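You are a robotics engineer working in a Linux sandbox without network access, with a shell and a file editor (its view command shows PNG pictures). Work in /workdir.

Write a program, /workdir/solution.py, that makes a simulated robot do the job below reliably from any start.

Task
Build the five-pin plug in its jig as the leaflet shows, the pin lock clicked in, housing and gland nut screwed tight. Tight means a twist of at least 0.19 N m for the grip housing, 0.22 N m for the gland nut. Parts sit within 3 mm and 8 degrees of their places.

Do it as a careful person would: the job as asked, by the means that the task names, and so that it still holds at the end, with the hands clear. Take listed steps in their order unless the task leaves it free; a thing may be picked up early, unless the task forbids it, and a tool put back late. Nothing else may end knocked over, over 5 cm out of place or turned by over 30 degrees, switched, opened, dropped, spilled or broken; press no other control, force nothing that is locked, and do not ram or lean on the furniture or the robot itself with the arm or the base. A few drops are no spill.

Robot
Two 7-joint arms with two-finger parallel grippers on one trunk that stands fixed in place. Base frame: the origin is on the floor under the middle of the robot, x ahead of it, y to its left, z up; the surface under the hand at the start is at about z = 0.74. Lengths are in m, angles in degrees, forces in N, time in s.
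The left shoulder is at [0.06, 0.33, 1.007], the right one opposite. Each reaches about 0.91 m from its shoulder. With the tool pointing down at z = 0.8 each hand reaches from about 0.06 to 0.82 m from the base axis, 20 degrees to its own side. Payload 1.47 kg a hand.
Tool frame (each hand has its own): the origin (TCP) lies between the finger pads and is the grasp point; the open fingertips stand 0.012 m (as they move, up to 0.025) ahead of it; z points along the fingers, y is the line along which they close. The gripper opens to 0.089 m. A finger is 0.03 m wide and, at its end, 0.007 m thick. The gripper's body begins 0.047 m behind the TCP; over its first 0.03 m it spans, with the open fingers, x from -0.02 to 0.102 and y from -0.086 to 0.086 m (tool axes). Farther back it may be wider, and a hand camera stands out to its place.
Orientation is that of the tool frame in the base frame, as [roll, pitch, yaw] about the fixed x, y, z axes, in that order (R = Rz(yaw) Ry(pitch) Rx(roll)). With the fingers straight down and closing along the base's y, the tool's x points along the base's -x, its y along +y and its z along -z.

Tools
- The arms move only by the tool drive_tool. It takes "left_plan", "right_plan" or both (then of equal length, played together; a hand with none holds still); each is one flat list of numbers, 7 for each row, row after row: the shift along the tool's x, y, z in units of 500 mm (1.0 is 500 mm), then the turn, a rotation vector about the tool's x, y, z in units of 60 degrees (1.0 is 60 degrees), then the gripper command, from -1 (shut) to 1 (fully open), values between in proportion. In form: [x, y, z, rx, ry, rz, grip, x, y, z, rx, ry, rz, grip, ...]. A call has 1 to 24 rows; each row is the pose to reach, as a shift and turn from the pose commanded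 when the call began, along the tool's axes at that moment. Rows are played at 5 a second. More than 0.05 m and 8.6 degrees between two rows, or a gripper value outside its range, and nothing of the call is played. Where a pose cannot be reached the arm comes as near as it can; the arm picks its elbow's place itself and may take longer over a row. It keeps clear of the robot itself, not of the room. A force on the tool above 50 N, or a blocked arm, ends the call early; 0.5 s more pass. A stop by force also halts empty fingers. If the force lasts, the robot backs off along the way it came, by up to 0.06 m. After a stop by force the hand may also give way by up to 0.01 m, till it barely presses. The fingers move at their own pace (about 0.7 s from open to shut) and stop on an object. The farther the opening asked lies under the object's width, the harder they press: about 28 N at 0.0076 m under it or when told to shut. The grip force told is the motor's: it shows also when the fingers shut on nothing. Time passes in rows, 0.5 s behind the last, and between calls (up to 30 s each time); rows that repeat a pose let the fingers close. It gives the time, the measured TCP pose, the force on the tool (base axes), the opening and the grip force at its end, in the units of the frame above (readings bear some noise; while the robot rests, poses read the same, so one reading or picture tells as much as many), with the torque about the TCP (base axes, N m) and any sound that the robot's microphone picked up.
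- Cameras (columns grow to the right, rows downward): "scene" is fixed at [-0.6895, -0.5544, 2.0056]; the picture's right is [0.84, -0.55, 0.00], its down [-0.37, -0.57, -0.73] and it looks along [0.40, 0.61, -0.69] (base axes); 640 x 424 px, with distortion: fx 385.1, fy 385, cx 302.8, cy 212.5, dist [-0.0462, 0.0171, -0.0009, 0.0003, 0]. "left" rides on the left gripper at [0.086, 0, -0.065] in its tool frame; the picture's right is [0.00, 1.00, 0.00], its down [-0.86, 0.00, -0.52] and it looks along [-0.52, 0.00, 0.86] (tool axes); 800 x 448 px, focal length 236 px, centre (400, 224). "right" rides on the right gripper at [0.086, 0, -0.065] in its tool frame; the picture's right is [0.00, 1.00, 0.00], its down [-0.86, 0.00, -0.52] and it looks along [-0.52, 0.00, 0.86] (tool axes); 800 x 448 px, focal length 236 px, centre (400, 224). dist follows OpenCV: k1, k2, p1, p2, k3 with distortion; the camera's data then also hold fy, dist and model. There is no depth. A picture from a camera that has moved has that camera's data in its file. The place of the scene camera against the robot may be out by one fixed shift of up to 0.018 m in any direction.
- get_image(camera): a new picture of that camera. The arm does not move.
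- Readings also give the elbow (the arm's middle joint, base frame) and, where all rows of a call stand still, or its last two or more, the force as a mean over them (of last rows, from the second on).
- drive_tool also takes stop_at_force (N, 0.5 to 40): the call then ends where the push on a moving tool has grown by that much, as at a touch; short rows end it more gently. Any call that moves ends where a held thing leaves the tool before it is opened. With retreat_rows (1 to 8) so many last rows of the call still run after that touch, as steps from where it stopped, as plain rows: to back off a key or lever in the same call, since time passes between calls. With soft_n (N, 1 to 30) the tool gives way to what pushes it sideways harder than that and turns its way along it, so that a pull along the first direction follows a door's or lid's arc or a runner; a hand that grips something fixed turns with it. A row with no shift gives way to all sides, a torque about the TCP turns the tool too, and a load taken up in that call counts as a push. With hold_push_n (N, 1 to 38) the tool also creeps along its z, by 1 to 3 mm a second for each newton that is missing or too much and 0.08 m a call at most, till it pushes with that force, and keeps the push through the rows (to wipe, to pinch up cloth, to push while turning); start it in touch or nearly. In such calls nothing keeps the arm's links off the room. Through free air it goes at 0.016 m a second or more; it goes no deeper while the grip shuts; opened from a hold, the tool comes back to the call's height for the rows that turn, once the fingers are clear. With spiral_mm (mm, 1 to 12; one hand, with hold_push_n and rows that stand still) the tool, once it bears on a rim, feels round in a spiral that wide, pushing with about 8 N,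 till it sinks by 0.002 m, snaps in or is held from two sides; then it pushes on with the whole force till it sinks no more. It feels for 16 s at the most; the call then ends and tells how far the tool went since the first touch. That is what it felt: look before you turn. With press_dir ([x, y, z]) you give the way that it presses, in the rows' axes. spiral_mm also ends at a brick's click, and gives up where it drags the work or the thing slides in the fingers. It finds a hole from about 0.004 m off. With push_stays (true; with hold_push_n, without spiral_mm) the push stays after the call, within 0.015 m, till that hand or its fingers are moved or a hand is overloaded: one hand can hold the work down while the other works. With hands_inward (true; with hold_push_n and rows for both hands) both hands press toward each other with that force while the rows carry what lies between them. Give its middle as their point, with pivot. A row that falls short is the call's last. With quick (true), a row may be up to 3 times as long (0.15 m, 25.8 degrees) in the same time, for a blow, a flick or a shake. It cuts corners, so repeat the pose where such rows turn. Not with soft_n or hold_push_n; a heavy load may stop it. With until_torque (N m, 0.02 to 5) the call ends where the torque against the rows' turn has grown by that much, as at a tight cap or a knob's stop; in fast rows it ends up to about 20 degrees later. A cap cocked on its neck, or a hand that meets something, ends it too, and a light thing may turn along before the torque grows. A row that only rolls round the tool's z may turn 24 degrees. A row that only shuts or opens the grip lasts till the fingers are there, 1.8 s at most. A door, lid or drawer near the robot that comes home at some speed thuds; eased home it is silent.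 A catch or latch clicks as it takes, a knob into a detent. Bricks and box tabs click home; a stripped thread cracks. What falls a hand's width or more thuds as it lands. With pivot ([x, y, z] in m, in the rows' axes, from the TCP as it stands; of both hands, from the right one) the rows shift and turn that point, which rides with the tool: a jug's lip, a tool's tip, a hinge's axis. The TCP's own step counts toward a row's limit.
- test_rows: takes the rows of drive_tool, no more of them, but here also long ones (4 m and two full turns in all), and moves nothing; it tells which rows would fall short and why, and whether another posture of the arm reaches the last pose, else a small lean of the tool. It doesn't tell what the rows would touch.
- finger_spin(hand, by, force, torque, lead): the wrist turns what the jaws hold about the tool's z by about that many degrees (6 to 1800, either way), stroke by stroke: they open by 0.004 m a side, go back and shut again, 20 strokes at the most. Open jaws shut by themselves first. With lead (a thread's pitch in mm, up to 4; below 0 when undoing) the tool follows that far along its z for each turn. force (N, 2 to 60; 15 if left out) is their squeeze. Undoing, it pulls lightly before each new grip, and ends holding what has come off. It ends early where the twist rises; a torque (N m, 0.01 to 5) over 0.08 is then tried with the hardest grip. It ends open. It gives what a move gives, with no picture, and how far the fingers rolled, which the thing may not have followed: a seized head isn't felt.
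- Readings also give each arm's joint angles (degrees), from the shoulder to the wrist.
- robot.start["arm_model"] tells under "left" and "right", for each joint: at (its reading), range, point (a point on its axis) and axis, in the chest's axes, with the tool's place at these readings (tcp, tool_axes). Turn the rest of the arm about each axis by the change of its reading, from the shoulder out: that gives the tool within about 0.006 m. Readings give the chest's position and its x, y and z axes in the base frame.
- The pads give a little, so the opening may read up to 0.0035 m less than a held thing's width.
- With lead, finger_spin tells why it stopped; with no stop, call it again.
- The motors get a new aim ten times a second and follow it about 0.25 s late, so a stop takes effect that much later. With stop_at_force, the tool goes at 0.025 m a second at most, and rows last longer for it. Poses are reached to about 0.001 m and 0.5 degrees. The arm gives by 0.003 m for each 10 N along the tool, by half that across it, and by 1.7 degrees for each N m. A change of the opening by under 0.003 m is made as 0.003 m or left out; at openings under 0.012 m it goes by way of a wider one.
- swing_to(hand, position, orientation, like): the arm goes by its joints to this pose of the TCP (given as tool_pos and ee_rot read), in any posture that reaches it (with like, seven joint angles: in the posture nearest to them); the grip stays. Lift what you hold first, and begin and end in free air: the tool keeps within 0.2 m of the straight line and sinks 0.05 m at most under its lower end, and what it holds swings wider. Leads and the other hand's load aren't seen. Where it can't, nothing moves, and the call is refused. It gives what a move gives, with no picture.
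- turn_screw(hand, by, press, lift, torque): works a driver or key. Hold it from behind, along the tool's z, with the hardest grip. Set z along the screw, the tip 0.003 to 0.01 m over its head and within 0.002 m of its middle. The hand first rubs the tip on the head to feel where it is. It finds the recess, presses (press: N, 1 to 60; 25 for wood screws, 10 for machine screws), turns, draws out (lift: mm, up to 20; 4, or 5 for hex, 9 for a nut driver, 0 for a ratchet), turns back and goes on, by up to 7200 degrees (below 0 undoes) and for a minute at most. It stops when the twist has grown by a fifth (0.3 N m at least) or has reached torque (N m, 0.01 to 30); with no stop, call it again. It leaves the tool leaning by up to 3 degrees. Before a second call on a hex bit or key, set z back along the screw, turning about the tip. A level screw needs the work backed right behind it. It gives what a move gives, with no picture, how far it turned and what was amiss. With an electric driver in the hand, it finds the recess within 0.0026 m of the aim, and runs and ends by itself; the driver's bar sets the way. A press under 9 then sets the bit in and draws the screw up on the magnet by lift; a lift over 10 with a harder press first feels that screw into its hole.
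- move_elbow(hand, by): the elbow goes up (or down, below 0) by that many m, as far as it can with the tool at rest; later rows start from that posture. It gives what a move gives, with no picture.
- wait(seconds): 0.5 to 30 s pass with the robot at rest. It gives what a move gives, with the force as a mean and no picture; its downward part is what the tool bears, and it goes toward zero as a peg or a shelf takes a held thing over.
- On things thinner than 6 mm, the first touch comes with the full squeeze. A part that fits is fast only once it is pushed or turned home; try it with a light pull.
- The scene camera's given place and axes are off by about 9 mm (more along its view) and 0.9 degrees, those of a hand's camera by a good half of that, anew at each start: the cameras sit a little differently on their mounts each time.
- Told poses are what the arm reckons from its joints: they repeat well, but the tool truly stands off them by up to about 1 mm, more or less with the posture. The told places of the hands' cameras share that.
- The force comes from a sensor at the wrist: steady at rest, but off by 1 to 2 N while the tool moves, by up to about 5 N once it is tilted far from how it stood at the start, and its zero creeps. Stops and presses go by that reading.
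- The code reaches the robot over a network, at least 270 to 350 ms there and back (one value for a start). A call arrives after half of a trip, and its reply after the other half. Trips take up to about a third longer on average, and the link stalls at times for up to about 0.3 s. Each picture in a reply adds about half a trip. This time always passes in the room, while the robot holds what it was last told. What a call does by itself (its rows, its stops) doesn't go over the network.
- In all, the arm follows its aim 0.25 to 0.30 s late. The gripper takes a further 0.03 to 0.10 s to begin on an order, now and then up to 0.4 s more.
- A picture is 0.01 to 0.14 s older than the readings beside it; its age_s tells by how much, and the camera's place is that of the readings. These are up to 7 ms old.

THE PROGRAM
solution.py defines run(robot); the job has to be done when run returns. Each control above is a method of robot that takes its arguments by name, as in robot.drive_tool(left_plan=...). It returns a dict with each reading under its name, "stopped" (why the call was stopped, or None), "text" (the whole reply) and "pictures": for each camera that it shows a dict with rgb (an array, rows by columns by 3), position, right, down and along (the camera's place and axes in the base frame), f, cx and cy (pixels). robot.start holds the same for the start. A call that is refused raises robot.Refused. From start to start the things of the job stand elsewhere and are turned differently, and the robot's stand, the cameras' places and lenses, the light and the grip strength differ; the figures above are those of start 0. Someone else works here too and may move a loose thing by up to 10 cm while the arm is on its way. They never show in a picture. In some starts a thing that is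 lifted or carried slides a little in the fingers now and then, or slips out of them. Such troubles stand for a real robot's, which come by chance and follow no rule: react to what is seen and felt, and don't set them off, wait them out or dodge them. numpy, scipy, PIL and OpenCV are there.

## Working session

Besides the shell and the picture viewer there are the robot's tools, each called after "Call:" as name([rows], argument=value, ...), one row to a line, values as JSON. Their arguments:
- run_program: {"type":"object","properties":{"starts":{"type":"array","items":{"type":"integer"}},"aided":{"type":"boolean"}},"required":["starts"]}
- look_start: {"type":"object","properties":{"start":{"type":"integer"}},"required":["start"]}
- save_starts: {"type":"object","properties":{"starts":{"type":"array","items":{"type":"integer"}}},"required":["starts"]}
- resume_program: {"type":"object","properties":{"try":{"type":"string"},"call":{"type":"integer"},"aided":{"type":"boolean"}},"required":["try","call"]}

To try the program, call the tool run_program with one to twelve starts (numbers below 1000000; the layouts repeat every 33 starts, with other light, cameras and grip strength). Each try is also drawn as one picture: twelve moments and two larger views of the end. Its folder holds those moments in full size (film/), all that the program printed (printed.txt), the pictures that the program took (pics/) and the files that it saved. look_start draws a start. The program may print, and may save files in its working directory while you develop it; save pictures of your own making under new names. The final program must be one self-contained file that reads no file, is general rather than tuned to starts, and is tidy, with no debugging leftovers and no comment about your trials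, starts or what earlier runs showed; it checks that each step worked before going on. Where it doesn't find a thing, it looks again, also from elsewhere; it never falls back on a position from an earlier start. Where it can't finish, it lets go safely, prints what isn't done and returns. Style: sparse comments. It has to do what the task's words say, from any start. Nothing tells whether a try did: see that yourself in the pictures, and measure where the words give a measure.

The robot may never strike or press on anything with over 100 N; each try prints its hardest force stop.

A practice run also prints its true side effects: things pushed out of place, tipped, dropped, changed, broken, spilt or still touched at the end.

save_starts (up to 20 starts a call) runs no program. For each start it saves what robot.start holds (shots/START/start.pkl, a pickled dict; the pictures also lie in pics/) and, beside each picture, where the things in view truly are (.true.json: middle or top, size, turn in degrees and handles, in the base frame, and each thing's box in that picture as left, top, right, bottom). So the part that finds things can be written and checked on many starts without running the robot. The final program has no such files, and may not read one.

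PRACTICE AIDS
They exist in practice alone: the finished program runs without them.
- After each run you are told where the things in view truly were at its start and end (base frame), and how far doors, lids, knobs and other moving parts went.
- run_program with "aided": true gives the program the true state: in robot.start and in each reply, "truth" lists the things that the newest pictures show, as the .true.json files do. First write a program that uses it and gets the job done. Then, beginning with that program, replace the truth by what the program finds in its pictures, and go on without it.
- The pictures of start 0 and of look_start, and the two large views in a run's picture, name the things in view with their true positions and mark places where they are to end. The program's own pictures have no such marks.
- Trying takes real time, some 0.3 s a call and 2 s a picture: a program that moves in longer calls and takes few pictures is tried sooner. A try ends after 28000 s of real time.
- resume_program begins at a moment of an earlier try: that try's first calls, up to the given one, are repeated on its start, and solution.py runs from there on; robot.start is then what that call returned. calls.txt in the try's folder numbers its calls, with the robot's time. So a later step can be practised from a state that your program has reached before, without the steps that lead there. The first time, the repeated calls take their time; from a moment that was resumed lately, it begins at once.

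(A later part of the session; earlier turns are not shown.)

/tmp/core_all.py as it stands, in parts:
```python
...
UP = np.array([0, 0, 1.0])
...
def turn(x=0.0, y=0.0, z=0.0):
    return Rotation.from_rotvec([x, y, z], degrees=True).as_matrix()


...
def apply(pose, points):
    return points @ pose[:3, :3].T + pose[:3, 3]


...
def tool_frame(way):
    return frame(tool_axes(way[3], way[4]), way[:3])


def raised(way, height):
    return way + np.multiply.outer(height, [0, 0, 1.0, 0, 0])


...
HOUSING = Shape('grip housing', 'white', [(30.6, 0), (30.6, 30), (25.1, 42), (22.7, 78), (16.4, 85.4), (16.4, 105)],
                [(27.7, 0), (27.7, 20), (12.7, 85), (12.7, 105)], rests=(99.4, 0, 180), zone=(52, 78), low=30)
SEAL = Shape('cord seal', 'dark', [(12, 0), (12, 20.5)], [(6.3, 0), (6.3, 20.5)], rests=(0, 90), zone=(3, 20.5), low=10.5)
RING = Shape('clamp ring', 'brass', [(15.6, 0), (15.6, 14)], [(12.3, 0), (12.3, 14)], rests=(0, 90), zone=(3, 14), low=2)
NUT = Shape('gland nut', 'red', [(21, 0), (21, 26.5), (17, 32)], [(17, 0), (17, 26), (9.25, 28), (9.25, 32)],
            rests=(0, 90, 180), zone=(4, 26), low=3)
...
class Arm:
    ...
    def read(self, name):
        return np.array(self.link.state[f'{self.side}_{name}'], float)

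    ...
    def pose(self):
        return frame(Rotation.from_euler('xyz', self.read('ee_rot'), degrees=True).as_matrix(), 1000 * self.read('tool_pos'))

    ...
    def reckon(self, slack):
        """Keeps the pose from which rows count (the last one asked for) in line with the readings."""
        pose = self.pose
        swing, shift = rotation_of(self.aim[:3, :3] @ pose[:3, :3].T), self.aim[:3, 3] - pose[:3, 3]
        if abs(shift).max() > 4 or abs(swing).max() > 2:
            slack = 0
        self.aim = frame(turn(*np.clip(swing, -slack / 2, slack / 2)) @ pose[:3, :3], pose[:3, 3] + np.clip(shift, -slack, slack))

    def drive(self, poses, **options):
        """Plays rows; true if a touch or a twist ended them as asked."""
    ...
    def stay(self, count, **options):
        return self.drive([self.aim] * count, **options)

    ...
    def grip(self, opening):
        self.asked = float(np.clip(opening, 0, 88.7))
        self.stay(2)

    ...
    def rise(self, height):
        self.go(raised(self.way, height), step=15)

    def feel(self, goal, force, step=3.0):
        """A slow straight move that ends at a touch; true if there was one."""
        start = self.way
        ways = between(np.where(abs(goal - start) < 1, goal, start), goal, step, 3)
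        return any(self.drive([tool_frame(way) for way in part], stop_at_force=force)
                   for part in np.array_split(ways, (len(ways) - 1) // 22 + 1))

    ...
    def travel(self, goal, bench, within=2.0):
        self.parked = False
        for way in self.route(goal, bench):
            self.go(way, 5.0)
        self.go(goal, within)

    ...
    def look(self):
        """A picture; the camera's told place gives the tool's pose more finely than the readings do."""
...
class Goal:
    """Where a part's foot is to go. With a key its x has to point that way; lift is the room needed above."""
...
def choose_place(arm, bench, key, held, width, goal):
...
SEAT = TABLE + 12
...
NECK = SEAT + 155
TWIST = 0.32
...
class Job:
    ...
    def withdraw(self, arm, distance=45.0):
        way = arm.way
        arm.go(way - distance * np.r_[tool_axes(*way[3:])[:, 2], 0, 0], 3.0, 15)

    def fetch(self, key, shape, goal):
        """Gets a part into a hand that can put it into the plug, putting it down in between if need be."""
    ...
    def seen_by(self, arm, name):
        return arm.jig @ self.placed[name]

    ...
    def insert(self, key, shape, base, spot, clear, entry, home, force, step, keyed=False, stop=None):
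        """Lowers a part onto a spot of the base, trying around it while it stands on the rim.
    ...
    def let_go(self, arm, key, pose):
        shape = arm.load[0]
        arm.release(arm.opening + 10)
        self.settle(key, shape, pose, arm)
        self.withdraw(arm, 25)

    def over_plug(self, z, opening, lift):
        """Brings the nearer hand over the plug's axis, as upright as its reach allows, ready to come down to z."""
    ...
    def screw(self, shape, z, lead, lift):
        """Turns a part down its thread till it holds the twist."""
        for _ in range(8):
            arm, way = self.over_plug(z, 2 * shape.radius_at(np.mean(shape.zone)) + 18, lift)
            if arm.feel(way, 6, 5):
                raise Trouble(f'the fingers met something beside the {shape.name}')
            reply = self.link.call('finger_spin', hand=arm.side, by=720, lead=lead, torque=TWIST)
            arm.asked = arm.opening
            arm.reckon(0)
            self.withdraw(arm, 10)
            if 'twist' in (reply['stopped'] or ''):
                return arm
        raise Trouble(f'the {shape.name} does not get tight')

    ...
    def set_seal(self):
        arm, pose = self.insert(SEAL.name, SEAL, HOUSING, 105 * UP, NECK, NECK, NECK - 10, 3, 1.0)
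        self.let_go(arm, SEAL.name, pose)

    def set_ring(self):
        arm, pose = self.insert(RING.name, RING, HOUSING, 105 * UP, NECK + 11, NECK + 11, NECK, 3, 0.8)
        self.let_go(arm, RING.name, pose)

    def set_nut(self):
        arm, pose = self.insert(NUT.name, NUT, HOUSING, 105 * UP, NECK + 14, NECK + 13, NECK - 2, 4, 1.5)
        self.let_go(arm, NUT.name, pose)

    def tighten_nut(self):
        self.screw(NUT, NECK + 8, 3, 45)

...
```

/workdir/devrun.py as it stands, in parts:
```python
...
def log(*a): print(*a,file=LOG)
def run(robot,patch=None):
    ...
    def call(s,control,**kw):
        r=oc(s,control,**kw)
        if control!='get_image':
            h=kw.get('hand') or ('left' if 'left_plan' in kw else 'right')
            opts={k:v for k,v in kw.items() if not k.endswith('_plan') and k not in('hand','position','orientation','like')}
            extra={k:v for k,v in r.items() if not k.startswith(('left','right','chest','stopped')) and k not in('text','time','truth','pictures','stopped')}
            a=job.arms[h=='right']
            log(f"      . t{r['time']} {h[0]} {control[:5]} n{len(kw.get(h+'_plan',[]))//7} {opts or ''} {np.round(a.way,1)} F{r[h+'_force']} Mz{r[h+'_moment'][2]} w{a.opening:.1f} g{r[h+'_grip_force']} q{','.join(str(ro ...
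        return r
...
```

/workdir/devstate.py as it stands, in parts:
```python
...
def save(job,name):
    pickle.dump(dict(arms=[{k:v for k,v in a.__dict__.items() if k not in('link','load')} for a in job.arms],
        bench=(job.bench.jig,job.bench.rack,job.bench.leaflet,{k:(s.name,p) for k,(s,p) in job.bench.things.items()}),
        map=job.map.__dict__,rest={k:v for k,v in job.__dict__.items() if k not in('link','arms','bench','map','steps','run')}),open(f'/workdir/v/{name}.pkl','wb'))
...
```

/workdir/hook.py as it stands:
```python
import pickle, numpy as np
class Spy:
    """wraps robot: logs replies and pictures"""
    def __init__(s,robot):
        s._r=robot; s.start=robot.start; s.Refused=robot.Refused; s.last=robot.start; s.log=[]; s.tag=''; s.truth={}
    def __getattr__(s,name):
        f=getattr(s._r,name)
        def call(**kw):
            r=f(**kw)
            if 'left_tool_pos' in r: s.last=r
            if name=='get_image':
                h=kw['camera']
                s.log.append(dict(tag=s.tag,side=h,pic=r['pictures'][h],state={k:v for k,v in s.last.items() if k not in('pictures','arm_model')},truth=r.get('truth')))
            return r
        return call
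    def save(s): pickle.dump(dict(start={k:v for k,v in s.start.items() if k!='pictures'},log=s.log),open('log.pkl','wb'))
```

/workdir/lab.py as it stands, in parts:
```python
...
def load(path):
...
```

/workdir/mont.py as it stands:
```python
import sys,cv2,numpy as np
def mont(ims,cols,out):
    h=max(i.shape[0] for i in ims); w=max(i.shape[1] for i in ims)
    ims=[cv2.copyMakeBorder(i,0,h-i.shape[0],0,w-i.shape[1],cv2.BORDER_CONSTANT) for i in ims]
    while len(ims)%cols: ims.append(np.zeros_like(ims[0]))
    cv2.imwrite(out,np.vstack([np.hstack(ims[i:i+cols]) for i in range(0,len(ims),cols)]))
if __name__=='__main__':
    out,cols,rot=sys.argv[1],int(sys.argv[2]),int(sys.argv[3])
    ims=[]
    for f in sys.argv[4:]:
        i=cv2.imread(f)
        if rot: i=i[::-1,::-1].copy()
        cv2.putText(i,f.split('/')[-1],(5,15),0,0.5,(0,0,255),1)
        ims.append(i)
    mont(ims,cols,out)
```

Call:
resume_program(try="017_start2", call=162, aided=true)

```text
start 2: the program ran to its end; ended at 534 s after 138 calls; force stops 0; side effects: plug body is still touched; plug clamp is still touched; picture: runs/019_start2/film.png
truly, at the start (base frame, m): front shell middle [0.49, 0.266, 0.774], turned 89.0 degrees; brass pin middle [0.7, 0.32, 0.783], turned -90.0 degrees; brass pin middle [0.7, 0.29, 0.783], turned -90.0 degrees; green-banded earth pin middle [0.7, 0.26, 0.785], turned -90.0 degrees; brass pin middle [0.7, 0.23, 0.783], turned -90.0 degrees; brass pin middle [0.7, 0.2, 0.783], turned -90.0 degrees; cord seal middle [0.528, 0.014, 0.75], turned 87.0 degrees; clamp ring middle [0.519, -0.122, 0.747], turned -135.0 degrees; pin lock middle [0.595, -0.211, 0.76], turned 35.0 degrees; grip housing middle [0.678, -0.062, 0.766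], turned 21.0 degrees; gland nut middle [0.719, 0.08, 0.756], turned 155.0 degrees
truly, at the end (base frame, m): front shell middle [0.628, 0.05, 0.786], turned -89.0 degrees; brass pin middle [0.7, 0.32, 0.783], turned -90.0 degrees; brass pin middle [0.7, 0.29, 0.783], turned -90.0 degrees; green-banded earth pin middle [0.7, 0.26, 0.785], turned -90.0 degrees; brass pin middle [0.7, 0.23, 0.783], turned -90.0 degrees; brass pin middle [0.7, 0.2, 0.783], turned -90.0 degrees; cord seal middle [0.63, 0.05, 0.908], turned 89.0 degrees; clamp ring middle [0.63, 0.051, 0.914], turned -116.0 degrees; pin lock middle [0.595, -0.211, 0.76], turned 35.0 degrees; grip housing middle [0.63, 0.05, 0.855], turned -135.0 degrees; gland nut middle [0.719, 0.08, 0.756], turned 155.0 degrees; leaflet middle [0.91, -0.076, 0.873], turned -93.0 degrees; scrap tray middle [0.64, -0.63, 0.755], turned -90.0 degrees
```

```bash
cd /workdir; grep -E "TRY|Error|Trouble" runs/019_start2/dev.txt | tr -s ' ' | cut -c1-200
```

```text
TRY cord seal (-3, 0) [-3.2 -0.1] [-3.4 -0.1 11.3] True [-0.3 0.3 1. ] ([0.632, 0.049, 0.918], 0) 
TRY cord seal (-2, 0) [-1.9 -0.1] [-1.9 0. 10.9] True [-0.2 -0.1 1.5] ([0.631, 0.05, 0.917], 0) 
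TRY cord seal (-1, 0) [-0.5 -0.4] [-0.9 0.1 1.4] False [-0.5 0.4 3.4] ([0.63, 0.05, 0.908], 0) 
TRY cord seal (1, 0) [0.8 0.4] [ 1.2 0.2 11.3] True [0.5 0.1 1. ] ([0.628, 0.051, 0.918], 0) 
TRY cord seal (2, 0) [2.8 0.2] [ 2.4 0.2 11.3] True [0. 0.1 1. ] ([0.627, 0.052, 0.918], 0) 
TRY cord seal (3, 0) [3.5 0.7] [ 3.5 0.1 11.2] True [ 0.4 -0.1 0.6] ([0.627, 0.052, 0.918], 0) 
TRY cord seal (0, -3) [ 0.2 -2.2] [ 0.5 -2.7 11.2] True [ 0.4 -0.4 0.6] ([0.631, 0.053, 0.918], 1) 
TRY cord seal (0, -2) [-0.3 -2.1] [-0.4 -1.5 1.4] False [-0.3 -0.8 3.3] ([0.631, 0.052, 0.908], 1) 
TRY cord seal (0, -1) [ 0.6 -0.7] [-0.3 -0.5 1.4] False [-0.1 0.4 3.6] ([0.63, 0.051, 0.908], 0) 
TRY cord seal (0, 1) [-0. 1.6] [-0.2 1.3 1.3] False [-0.2 0.3 3.3] ([0.629, 0.049, 0.908], 1) 
TRY cord seal (0, 2) [0.2 2.5] [-0.3 1.5 1.3] True [ 0.7 -0.1 0.9] ([0.629, 0.049, 0.908], 0) 
TRY cord seal (0, 3) [-0.1 2.9] [-0.7 2.7 10.5] True [0.6 0. 1. ] ([0.629, 0.048, 0.917], 1) 
TRY cord seal (0, 0) [ 0.1 -0.1] [-0.6 -0. 1.6] False [-0.6 0.2 3.5] ([0.63, 0.05, 0.908], 1) 
TRY end ([0.63, 0.05, 0.908], 0)
TRY clamp ring (-3, 0) [-2.7 0.2] [-2.9 0.7 9.9] True [0.1 0.1 1.7] ([0.633, 0.049, 0.925], 1) ([0.63, 0.05, 0.908], 0)
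TRY clamp ring (-2, 0) [-2.5 0.4] [-1.9 -0.4 10.1] True [0.4 0. 1.3] ([0.632, 0.05, 0.925], 1) ([0.63, 0.05, 0.908], 0)
TRY clamp ring (-1, 0) [-1. -0.2] [-1.2 0.1 10.1] True [-0.3 0.4 0.8] ([0.631, 0.05, 0.925], 1) ([0.63, 0.05, 0.908], 0)
TRY clamp ring (1, 0) [1.6 0. ] [ 1.1 0.2 -0.7] False [-0.2 -0.5 1.4] ([0.629, 0.051, 0.914], 0) ([0.629, 0.05, 0.908], 0)
TRY clamp ring (2, 0) [2.2 0.5] [ 1.5 0.5 10.2] True [0.3 0.3 1.2] ([0.629, 0.05, 0.925], 0) ([0.63, 0.05, 0.908], 0)
TRY clamp ring (3, 0) [3.2 0.4] [ 2.4 0.7 10. ] True [-0.4 -0.1 1.1] ([0.628, 0.051, 0.925], 0) ([0.63, 0.05, 0.908], 0)
TRY clamp ring (0, -3) [ 0.4 -2.8] [-0. -2.7 10.2] True [0. 0.3 1.7] ([0.631, 0.053, 0.925], 0) ([0.63, 0.05, 0.908], 0)
TRY clamp ring (0, -2) [-0.4 -2.1] [-0.7 -1.9 10. ] True [-0.5 0.6 2.4] ([0.631, 0.052, 0.925], 0) ([0.63, 0.05, 0.908], 0)
TRY clamp ring (0, -1) [ 0.6 -0.6] [-0.2 -0. 9.2] True [ 0.2 -0.3 0.7] ([0.63, 0.05, 0.924], 0) ([0.63, 0.05, 0.908], 0)
TRY clamp ring (0, 1) [0.4 0.6] [ 0.1 0.2 -0.5] False [-0.2 0.1 1. ] ([0.63, 0.05, 0.914], 0) ([0.63, 0.05, 0.908], 0)
TRY clamp ring (0, 2) [-0.3 2.1] [-0. 1.1 9.3] True [-0.1 0.2 0.7] ([0.63, 0.049, 0.924], 0) ([0.63, 0.05, 0.908], 0)
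TRY clamp ring (0, 3) [0.3 2.9] [0.1 2.5 9.9] True [-0.4 0.1 2.2] ([0.629, 0.048, 0.925], 0) ([0.63, 0.05, 0.908], 0)
TRY clamp ring (0, 0) [ 0.9 -0.5] [ 0.2 -0.3 -0.6] False [-0.4 0.1 0.6] ([0.63, 0.051, 0.914], 0) ([0.63, 0.05, 0.908], 0)
```

```bash
cd /workdir; cat > exp2.py <<'E'
import sys; sys.path.insert(0,'/workdir')
import devrun,devstate
from lab import *
def patch(job,spy,log):
    def tr(name):
        t=[t for t in spy.log[-1]['truth'] if t['name']==name]
        return (t[0]['centre'],t[0]['tilt'],t[0]['yaw']) if t else None
    def extra(): 
        r=job.link.state; return {k:v for k,v in r.items() if not k.startswith(('left','right','chest')) and k not in('text','time','truth','pictures')}
    def trials(shape,home,entry,offs,force=4,spiral=True):
        L=job.arms[0]
        base=job.seen_by(L,HOUSING.name)
        goal=Goal(np.r_[apply(base,105*UP)[:2],home],lift=20)
        arm=job.fetch(shape.name,shape,goal)
        way,_=choose_place(arm,job.bench,shape.name,arm.load[1],arm.opening,goal)
        arm.travel(raised(way,entry-home+12),job.bench)
        for dx,dy in offs:
            w=way+np.r_[turn(z=way[3])@[dx,dy,0],0,0]
            arm.go(raised(w,entry-home+4),0.8); e=turn(z=-way[3])@(arm.way-way)[:3]
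            t=arm.feel(raised(w,-3),force,2.5); e2=turn(z=-way[3])@(arm.way-way)[:3]
            if spiral and e2[2]>5:
                t0=job.link.state['time']
                try: arm.stay(3,hold_push_n=8,spiral_mm=4)
                except Trouble as e: pass
                log('TRY   spiral',round(job.link.state['time']-t0),np.round(turn(z=-way[3])@(arm.way-way)[:3],1),arm.read('force'),extra())
            F=arm.read('force')
            arm.look(); log('TRY',shape.name,(dx,dy),np.round(e2,1),t,F,tr(shape.name),tr('cord seal') if shape is not SEAL else '')
            if (dx,dy)!=offs[-1]: arm.rise(entry-home+5-(arm.way-way)[2])
        return arm,way
    def go():
        devstate.load(job,'st_housing')
        arm,way=trials(SEAL,NECK-10,NECK,[(2,0),(-2.5,1),(0,0)])
        job.let_go(arm,SEAL.name,arm.pose@arm.load[1]); arm.look(); log('TRY end',tr('cord seal'))
        arm,way=trials(RING,NECK,NECK+11,[(2,0),(-2,1),(0,-2),(0,0)])
        job.let_go(arm,RING.name,arm.pose@arm.load[1]); arm.look(); log('TRY end',tr('clamp ring'))
        offs=[(x,0) for x in(-4,-3,-2,-1,1,2,3,4)]+[(0,y) for y in(-3,-2,2,3)]+[(0,0)]
        arm,way=trials(NUT,NECK-5,NECK+14,offs,spiral=False)
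        job.let_go(arm,NUT.name,arm.pose@arm.load[1]); arm.look(); log('TRY end',tr('gland nut'))
        for i in range(4):
            z=tr('gland nut')[0][2]*1e3-16
            arm,way=job.over_plug(z+8+24,60,45); arm.feel(way,6,5)
            r=job.link.call('finger_spin',hand=arm.side,by=720,lead=3,torque=TWIST); arm.asked=arm.opening; arm.reckon(0)
            log('TRY spin',np.round(arm.way,1),extra()); arm.look(); log('TRY end',tr('gland nut'),tr('grip housing'),tr('front shell'))
            job.withdraw(arm,10)
            if 'twist' in (r['stopped'] or ''): break
        devstate.save(job,'st_nut')
    job.run=go
def run(robot): devrun.run(robot,patch)
E
```

```text
(no output)
```

Call:
resume_program(try="017_start2", call=162, aided=true)

```text
start 2: the program ran to its end; ended at 773 s after 167 calls; force stops 0; side effects: none; picture: runs/020_start2/film.png
truly, at the start (base frame, m): front shell middle [0.49, 0.266, 0.774], turned 89.0 degrees; brass pin middle [0.7, 0.32, 0.783], turned -90.0 degrees; brass pin middle [0.7, 0.29, 0.783], turned -90.0 degrees; green-banded earth pin middle [0.7, 0.26, 0.785], turned -90.0 degrees; brass pin middle [0.7, 0.23, 0.783], turned -90.0 degrees; brass pin middle [0.7, 0.2, 0.783], turned -90.0 degrees; cord seal middle [0.528, 0.014, 0.75], turned 87.0 degrees; clamp ring middle [0.519, -0.122, 0.747], turned -135.0 degrees; pin lock middle [0.595, -0.211, 0.76], turned 35.0 degrees; grip housing middle [0.678, -0.062, 0.766], turned 21.0 degrees; gland nut middle [0.719, 0.08, 0.756], turned 155.0 degrees
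truly, at the end (base frame, m): front shell middle [0.628, 0.05, 0.786], turned -89.0 degrees; brass pin middle [0.7, 0.32, 0.783], turned -90.0 degrees; brass pin middle [0.7, 0.29, 0.783], turned -90.0 degrees; green-banded earth pin middle [0.7, 0.26, 0.785], turned -90.0 degrees; brass pin middle [0.7, 0.23, 0.783], turned -90.0 degrees; brass pin middle [0.7, 0.2, 0.783], turned -90.0 degrees; cord seal middle [0.63, 0.05, 0.908], turned 80.0 degrees; clamp ring middle [0.63, 0.05, 0.914], turned -124.0 degrees; pin lock middle [0.595, -0.211, 0.76], turned 35.0 degrees; grip housing middle [0.63, 0.05, 0.855], turned -132.0 degrees; gland nut middle [0.63, 0.05, 0.909], turned 153.0 degrees; leaflet middle [0.91, -0.076, 0.873], turned -93.0 degrees; scrap tray middle [0.64, -0.63, 0.755], turned -90.0 degrees
```

```bash
cd /workdir; grep -E "TRY|Error|Trouble" runs/020_start2/dev.txt | tr -s ' ' | cut -c1-420
```

```text
TRY spiral 18 [-1.6 0.9 5.6] [ 1.5 -0.8 8.1] {'stopped': None, 'the left tool went since the first touch': [0.0025, -0.0021, -0.0055]}
TRY cord seal (2, 0) [ 1.4 0.5 10.8] True [ 1.5 -0.8 8.1] ([0.629, 0.05, 0.913], 19, 85.0) 
TRY spiral 18 [-3.1 0.1 4.4] [ 1.2 -1.1 7.6] {'stopped': None, 'the left tool went since the first touch': [0.0005, 0.0002, -0.0018]}
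TRY cord seal (-2.5, 1) [-3.1 0.6 6.2] True [ 1.2 -1.1 7.6] ([0.631, 0.05, 0.912], 25, 83.0) 
TRY spiral 18 [-3. -1.1 4.3] [ 0.4 -1.8 8.9] {'stopped': None, 'the left tool went since the first touch': [0.0026, -0.0001, -0.0029]}
TRY cord seal (0, 0) [-0.8 0.2 7.4] True [ 0.4 -1.8 8.9] ([0.632, 0.051, 0.912], 27, 82.0) 
TRY end ([0.632, 0.048, 0.912], 26, 81.0)
TRY spiral 18 [-0.1 -0.2 11.7] [-1. -0.6 7.5] {'stopped': None, 'the left tool went since the first touch': [0.0014, 0.0002, -0.0027]}
TRY clamp ring (2, 0) [ 1.4 0.5 15. ] True [-1. -0.6 7.5] ([0.63, 0.051, 0.927], 4, -126.0) ([0.633, 0.049, 0.91], 24, 74.0)
TRY spiral 17 [-2.1 -1.5 8.7] [ 0.4 -1.9 8.5] {'stopped': None, 'the left tool went since the first touch': [0.0007, 0.0025, -0.0024]}
TRY clamp ring (-2, 1) [-2.4 0.3 11.6] True [ 0.4 -1.9 8.5] ([0.632, 0.051, 0.924], 5, -127.0) ([0.631, 0.052, 0.911], 22, 72.0)
TRY spiral 18 [2.4 2. 8.8] [0.4 1.2 8. ] {'stopped': None, 'the left tool went since the first touch': [-0.0037, -0.0011, -0.0031]}
TRY clamp ring (0, -2) [-0.4 -1.3 13.1] True [0.4 1.2 8. ] ([0.627, 0.05, 0.924], 5, -127.0) ([0.629, 0.047, 0.908], 3, 74.0)
TRY clamp ring (0, 0) [-0.1 0.4 0.4] True [-0.4 0.1 0.6] ([0.629, 0.05, 0.915], 4, -126.0) ([0.629, 0.05, 0.908], 0, 74.0)
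TRY end ([0.63, 0.05, 0.914], 0, -127.0)
TRY gland nut (-4, 0) [-4.6 -0.4 19.3] True [-0.9 1. 1.3] ([0.634, 0.05, 0.937], 1, 164.0) ([0.629, 0.05, 0.908], 0, 74.0)
TRY gland nut (-3, 0) [-3.7 0.4 19.3] True [-0.8 1.1 1.2] ([0.633, 0.05, 0.937], 1, 164.0) ([0.629, 0.05, 0.908], 0, 74.0)
TRY gland nut (-2, 0) [-2.5 -0.5 19.3] True [-1. 1. 1.2] ([0.632, 0.051, 0.937], 1, 164.0) ([0.629, 0.05, 0.908], 0, 74.0)
TRY gland nut (-1, 0) [-1.5 0.3 18. ] True [-0.7 1. 0.2] ([0.631, 0.05, 0.936], 1, 164.0) ([0.629, 0.05, 0.908], 0, 74.0)
TRY gland nut (1, 0) [0.5 0.5 0.7] True [-0.5 0.9 1.3] ([0.629, 0.051, 0.918], 0, 164.0) ([0.629, 0.05, 0.908], 0, 74.0)
TRY gland nut (2, 0) [1.3 0.5 0.8] True [-0.4 0.5 0.8] ([0.628, 0.051, 0.918], 1, 164.0) ([0.628, 0.051, 0.908], 1, 74.0)
TRY gland nut (3, 0) [2.6 0.2 1.1] True [-0.4 0.8 0.5] ([0.627, 0.051, 0.919], 1, 164.0) ([0.627, 0.051, 0.908], 1, 74.0)
TRY gland nut (4, 0) [3.4 0.1 1.1] True [-0.3 0.8 0.9] ([0.626, 0.051, 0.919], 1, 164.0) ([0.627, 0.051, 0.908], 1, 74.0)
TRY gland nut (0, -3) [-0.6 -2.4 22.3] True [-0.3 0.7 0.3] ([0.631, 0.053, 0.94], 1, 163.0) ([0.631, 0.053, 0.93], 1, 74.0)
TRY gland nut (0, -2) [ 0.2 -2.1 22.1] True [-0.5 0.9 0.6] ([0.63, 0.053, 0.94], 1, 163.0) ([0.63, 0.053, 0.929], 1, 74.0)
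TRY gland nut (0, 2) [-0.2 2. 21.8] True [-1.1 1.1 0.6] ([0.629, 0.049, 0.939], 1, 163.0) ([0.63, 0.049, 0.929], 1, 74.0)
TRY gland nut (0, 3) [ 0.1 2.8 21.9] True [-0.8 1.1 0.5] ([0.629, 0.048, 0.94], 1, 163.0) ([0.629, 0.048, 0.929], 1, 74.0)
TRY gland nut (0, 0) [-0.4 0.7 0.4] True [-0.7 0.7 0.7] ([0.63, 0.05, 0.918], 0, 163.0) ([0.63, 0.05, 0.908], 0, 74.0)
TRY end ([0.63, 0.05, 0.918], 0, 163.0)
TRY spin [ 631.4 49.1 929.5 -205.7 0.2] {'stopped': None, 'fingers rolled': 720.0, 'strokes': 6}
TRY end ([0.63, 0.049, 0.912], 0, 164.0) ([0.63, 0.049, 0.855], 0, -138.0) ([0.628, 0.049, 0.786], 0, -92.0)
TRY spin [ 631.3 48.8 926.6 -231.3 0.3] {'stopped': 'the twist at the wrist rose to the torque asked for', 'fingers rolled': 380.0, 'strokes': 5}
TRY end ([0.63, 0.05, 0.909], 0, 153.0) ([0.63, 0.05, 0.855], 0, -132.0) ([0.628, 0.05, 0.786], 0, -89.0)
```

```bash
cd /workdir; cat > exp2.py <<'E'
import sys; sys.path.insert(0,'/workdir')
import devrun,devstate
from lab import *
def patch(job,spy,log):
    def tr(name):
        t=[t for t in spy.log[-1]['truth'] if t['name']==name]
        return (t[0]['centre'][2],t[0]['yaw']) if t else None
    def extra(): 
        r=job.link.state; return {k:v for k,v in r.items() if not k.startswith(('left','right','chest')) and k not in('text','time','truth','pictures')}
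    def probe(arm,width,steps,da):
        m0=arm.read('moment')[2]; arm.grip(width-12); w0=arm.way; out=[]
        for i in range(1,steps+1):
            try: arm.drive([tool_frame(w0-[0,0,0,da*i,0])]*2)
            except Trouble as e: out.append(str(e))
            out.append((round(w0[3]-arm.way[3]),round(float(arm.read('moment')[2]-m0),2)))
            if extra().get('heard'): out.append(extra())
        log('TRY probe',[(int(o[0]),o[1]) if isinstance(o,tuple) else o for o in out]); arm.grip(width+16); log('TRY after',arm.read('moment')[2]-m0)
    def go():
        devstate.load(job,'st_housing')
        arm,way=job.over_plug(SEAT+132,66,60); arm.feel(way,6,5); arm.look(); log('TRY',tr('grip housing'),tr('front shell'))
        probe(arm,48,4,3); arm.look(); log('TRY',tr('grip housing'),tr('front shell')); job.withdraw(arm,10)
        job.set_seal(); job.set_ring(); job.set_nut(); job.tighten_nut()
        arm,way=job.over_plug(893+8+24,60,45); arm.feel(way,6,5); arm.look(); log('TRY',tr('gland nut'),tr('grip housing'),tr('front shell'))
        probe(arm,42,20,3); arm.look(); log('TRY',tr('gland nut'),tr('grip housing'),tr('front shell'))
        for tq in(0.5,0.7,1.0,1.5):
            r=job.link.call('finger_spin',hand=arm.side,by=120,lead=3,torque=tq); arm.asked=arm.opening; arm.reckon(0)
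            log('TRY spin',tq,extra()); arm.look(); log('TRY',tr('gland nut'),tr('grip housing'),tr('front shell'))
    job.run=go
def run(robot): devrun.run(robot,patch)
E
```

```text
(no output)
```

Call:
resume_program(try="017_start2", call=162, aided=true)

```text
start 2: the program ran to its end; ended at 719 s after 143 calls; force stops 0; side effects: none; picture: runs/021_start2/film.png
truly, at the start (base frame, m): front shell middle [0.49, 0.266, 0.774], turned 89.0 degrees; brass pin middle [0.7, 0.32, 0.783], turned -90.0 degrees; brass pin middle [0.7, 0.29, 0.783], turned -90.0 degrees; green-banded earth pin middle [0.7, 0.26, 0.785], turned -90.0 degrees; brass pin middle [0.7, 0.23, 0.783], turned -90.0 degrees; brass pin middle [0.7, 0.2, 0.783], turned -90.0 degrees; cord seal middle [0.528, 0.014, 0.75], turned 87.0 degrees; clamp ring middle [0.519, -0.122, 0.747], turned -135.0 degrees; pin lock middle [0.595, -0.211, 0.76], turned 35.0 degrees; grip housing middle [0.678, -0.062, 0.766], turned 21.0 degrees; gland nut middle [0.719, 0.08, 0.756], turned 155.0 degrees
truly, at the end (base frame, m): front shell middle [0.628, 0.049, 0.786], turned -92.0 degrees; brass pin middle [0.7, 0.32, 0.783], turned -90.0 degrees; brass pin middle [0.7, 0.29, 0.783], turned -90.0 degrees; green-banded earth pin middle [0.7, 0.26, 0.785], turned -90.0 degrees; brass pin middle [0.7, 0.23, 0.783], turned -90.0 degrees; cord seal middle [0.63, 0.05, 0.908], turned 94.0 degrees; clamp ring middle [0.63, 0.05, 0.914], turned -118.0 degrees; pin lock middle [0.595, -0.211, 0.76], turned 35.0 degrees; grip housing middle [0.63, 0.049, 0.855], turned -138.0 degrees; gland nut middle [0.63, 0.049, 0.909], turned -176.0 degrees; leaflet middle [0.91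, -0.076, 0.873], turned -93.0 degrees; scrap tray middle [0.64, -0.63, 0.755], turned -90.0 degrees
```

```bash
cd /workdir; grep -E "TRY|Error|Trouble|finge" runs/021_start2/dev.txt | tr -s ' ' | cut -c1-520
```

```text
TRY (0.855, -135.0) (0.786, -88.0)
TRY probe [(3, 0.04), (6, 0.18), (8, 0.57), (11, 0.79)]
TRY after 0.0
TRY (0.855, -138.0) (0.786, -92.0)
 . t559.5 l finge n0 {'by': 720, 'lead': 3, 'torque': 0.32} [ 631. 49.4 910.8 -206.6 0.4] F[-0.3, -0.1, -0.1] Mz-0.02 w61.1 g0.0 q23,36,5,76,-4,69,2 {'fingers rolled': 720.0, 'strokes': 6} 
 . t604.0 l finge n0 {'by': 720, 'lead': 3, 'torque': 0.32} [ 630.4 49.5 913.1 -221.8 0.5] F[-0.1, -0.4, 0.3] Mz-0.02 w61.7 g0.0 q20,36,9,76,-6,69,-12 {'fingers rolled': 358.0, 'strokes': 5} the twist at the wrist rose to the torque asked for
TRY (0.909, -168.0) (0.855, -135.0) (0.786, -88.0)
TRY probe [(3, 0.05), (5, 0.31), (8, 0.21), (11, 0.62), (13, 0.76), (17, 0.68), (20, 0.6), (23, 0.57), (26, 0.52), (29, 0.46), (32, 0.38), (35, 0.34), (38, 0.24), (41, 0.29), (44, 0.57), (47, 0.75), (50, 0.64), (53, 0.55), (56, 0.56), (59, 0.48)]
TRY after 0.0
TRY (0.909, -174.0) (0.855, -138.0) (0.786, -91.0)
 . t655.3 l finge n0 {'by': 120, 'lead': 3, 'torque': 0.5} [ 631.9 49.6 926.6 -284.5 -0.1] F[0.4, 0.5, 0.5] Mz-0.03 w62.9 g0.1 q13,37,20,74,-12,71,-72 {'fingers rolled': 9.0, 'strokes': 2} the twist at the wrist rose to the torque asked for
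TRY spin 0.5 {'stopped': 'the twist at the wrist rose to the torque asked for', 'fingers rolled': 9.0, 'strokes': 2}
TRY (0.909, -173.0) (0.855, -136.0) (0.786, -90.0)
 . t672.6 l finge n0 {'by': 120, 'lead': 3, 'torque': 0.7} [ 631.3 51.5 927. -283.1 0.2] F[0.2, 0.0, 0.1] Mz-0.02 w62.0 g0.0 q13,37,20,74,-12,72,-70 {'fingers rolled': 53.0, 'strokes': 2} the twist at the wrist rose to the torque asked for
TRY spin 0.7 {'stopped': 'the twist at the wrist rose to the torque asked for', 'fingers rolled': 53.0, 'strokes': 2}
TRY (0.909, -172.0) (0.855, -135.0) (0.786, -89.0)
 . t691.9 l finge n0 {'by': 120, 'lead': 3, 'torque': 1.0} [ 630.7 50.1 927.6 -282.2 -0.1] F[0.5, 0.0, 0.5] Mz-0.01 w62.3 g0.0 q13,37,20,74,-12,71,-70 {'fingers rolled': 120.0, 'strokes': 3} 
TRY spin 1.0 {'stopped': None, 'fingers rolled': 120.0, 'strokes': 3}
TRY (0.909, -176.0) (0.855, -138.0) (0.786, -92.0)
 . t718.9 l finge n0 {'by': 120, 'lead': 3, 'torque': 1.5} [ 630.6 50.3 928.5 -281.3 -0.2] F[0.3, 0.0, 0.5] Mz-0.01 w61.1 g0.1 q13,36,19,74,-12,71,-69 {'fingers rolled': 120.0, 'strokes': 4} 
TRY spin 1.5 {'stopped': None, 'fingers rolled': 120.0, 'strokes': 4}
TRY (0.909, -176.0) (0.855, -138.0) (0.786, -92.0)
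```

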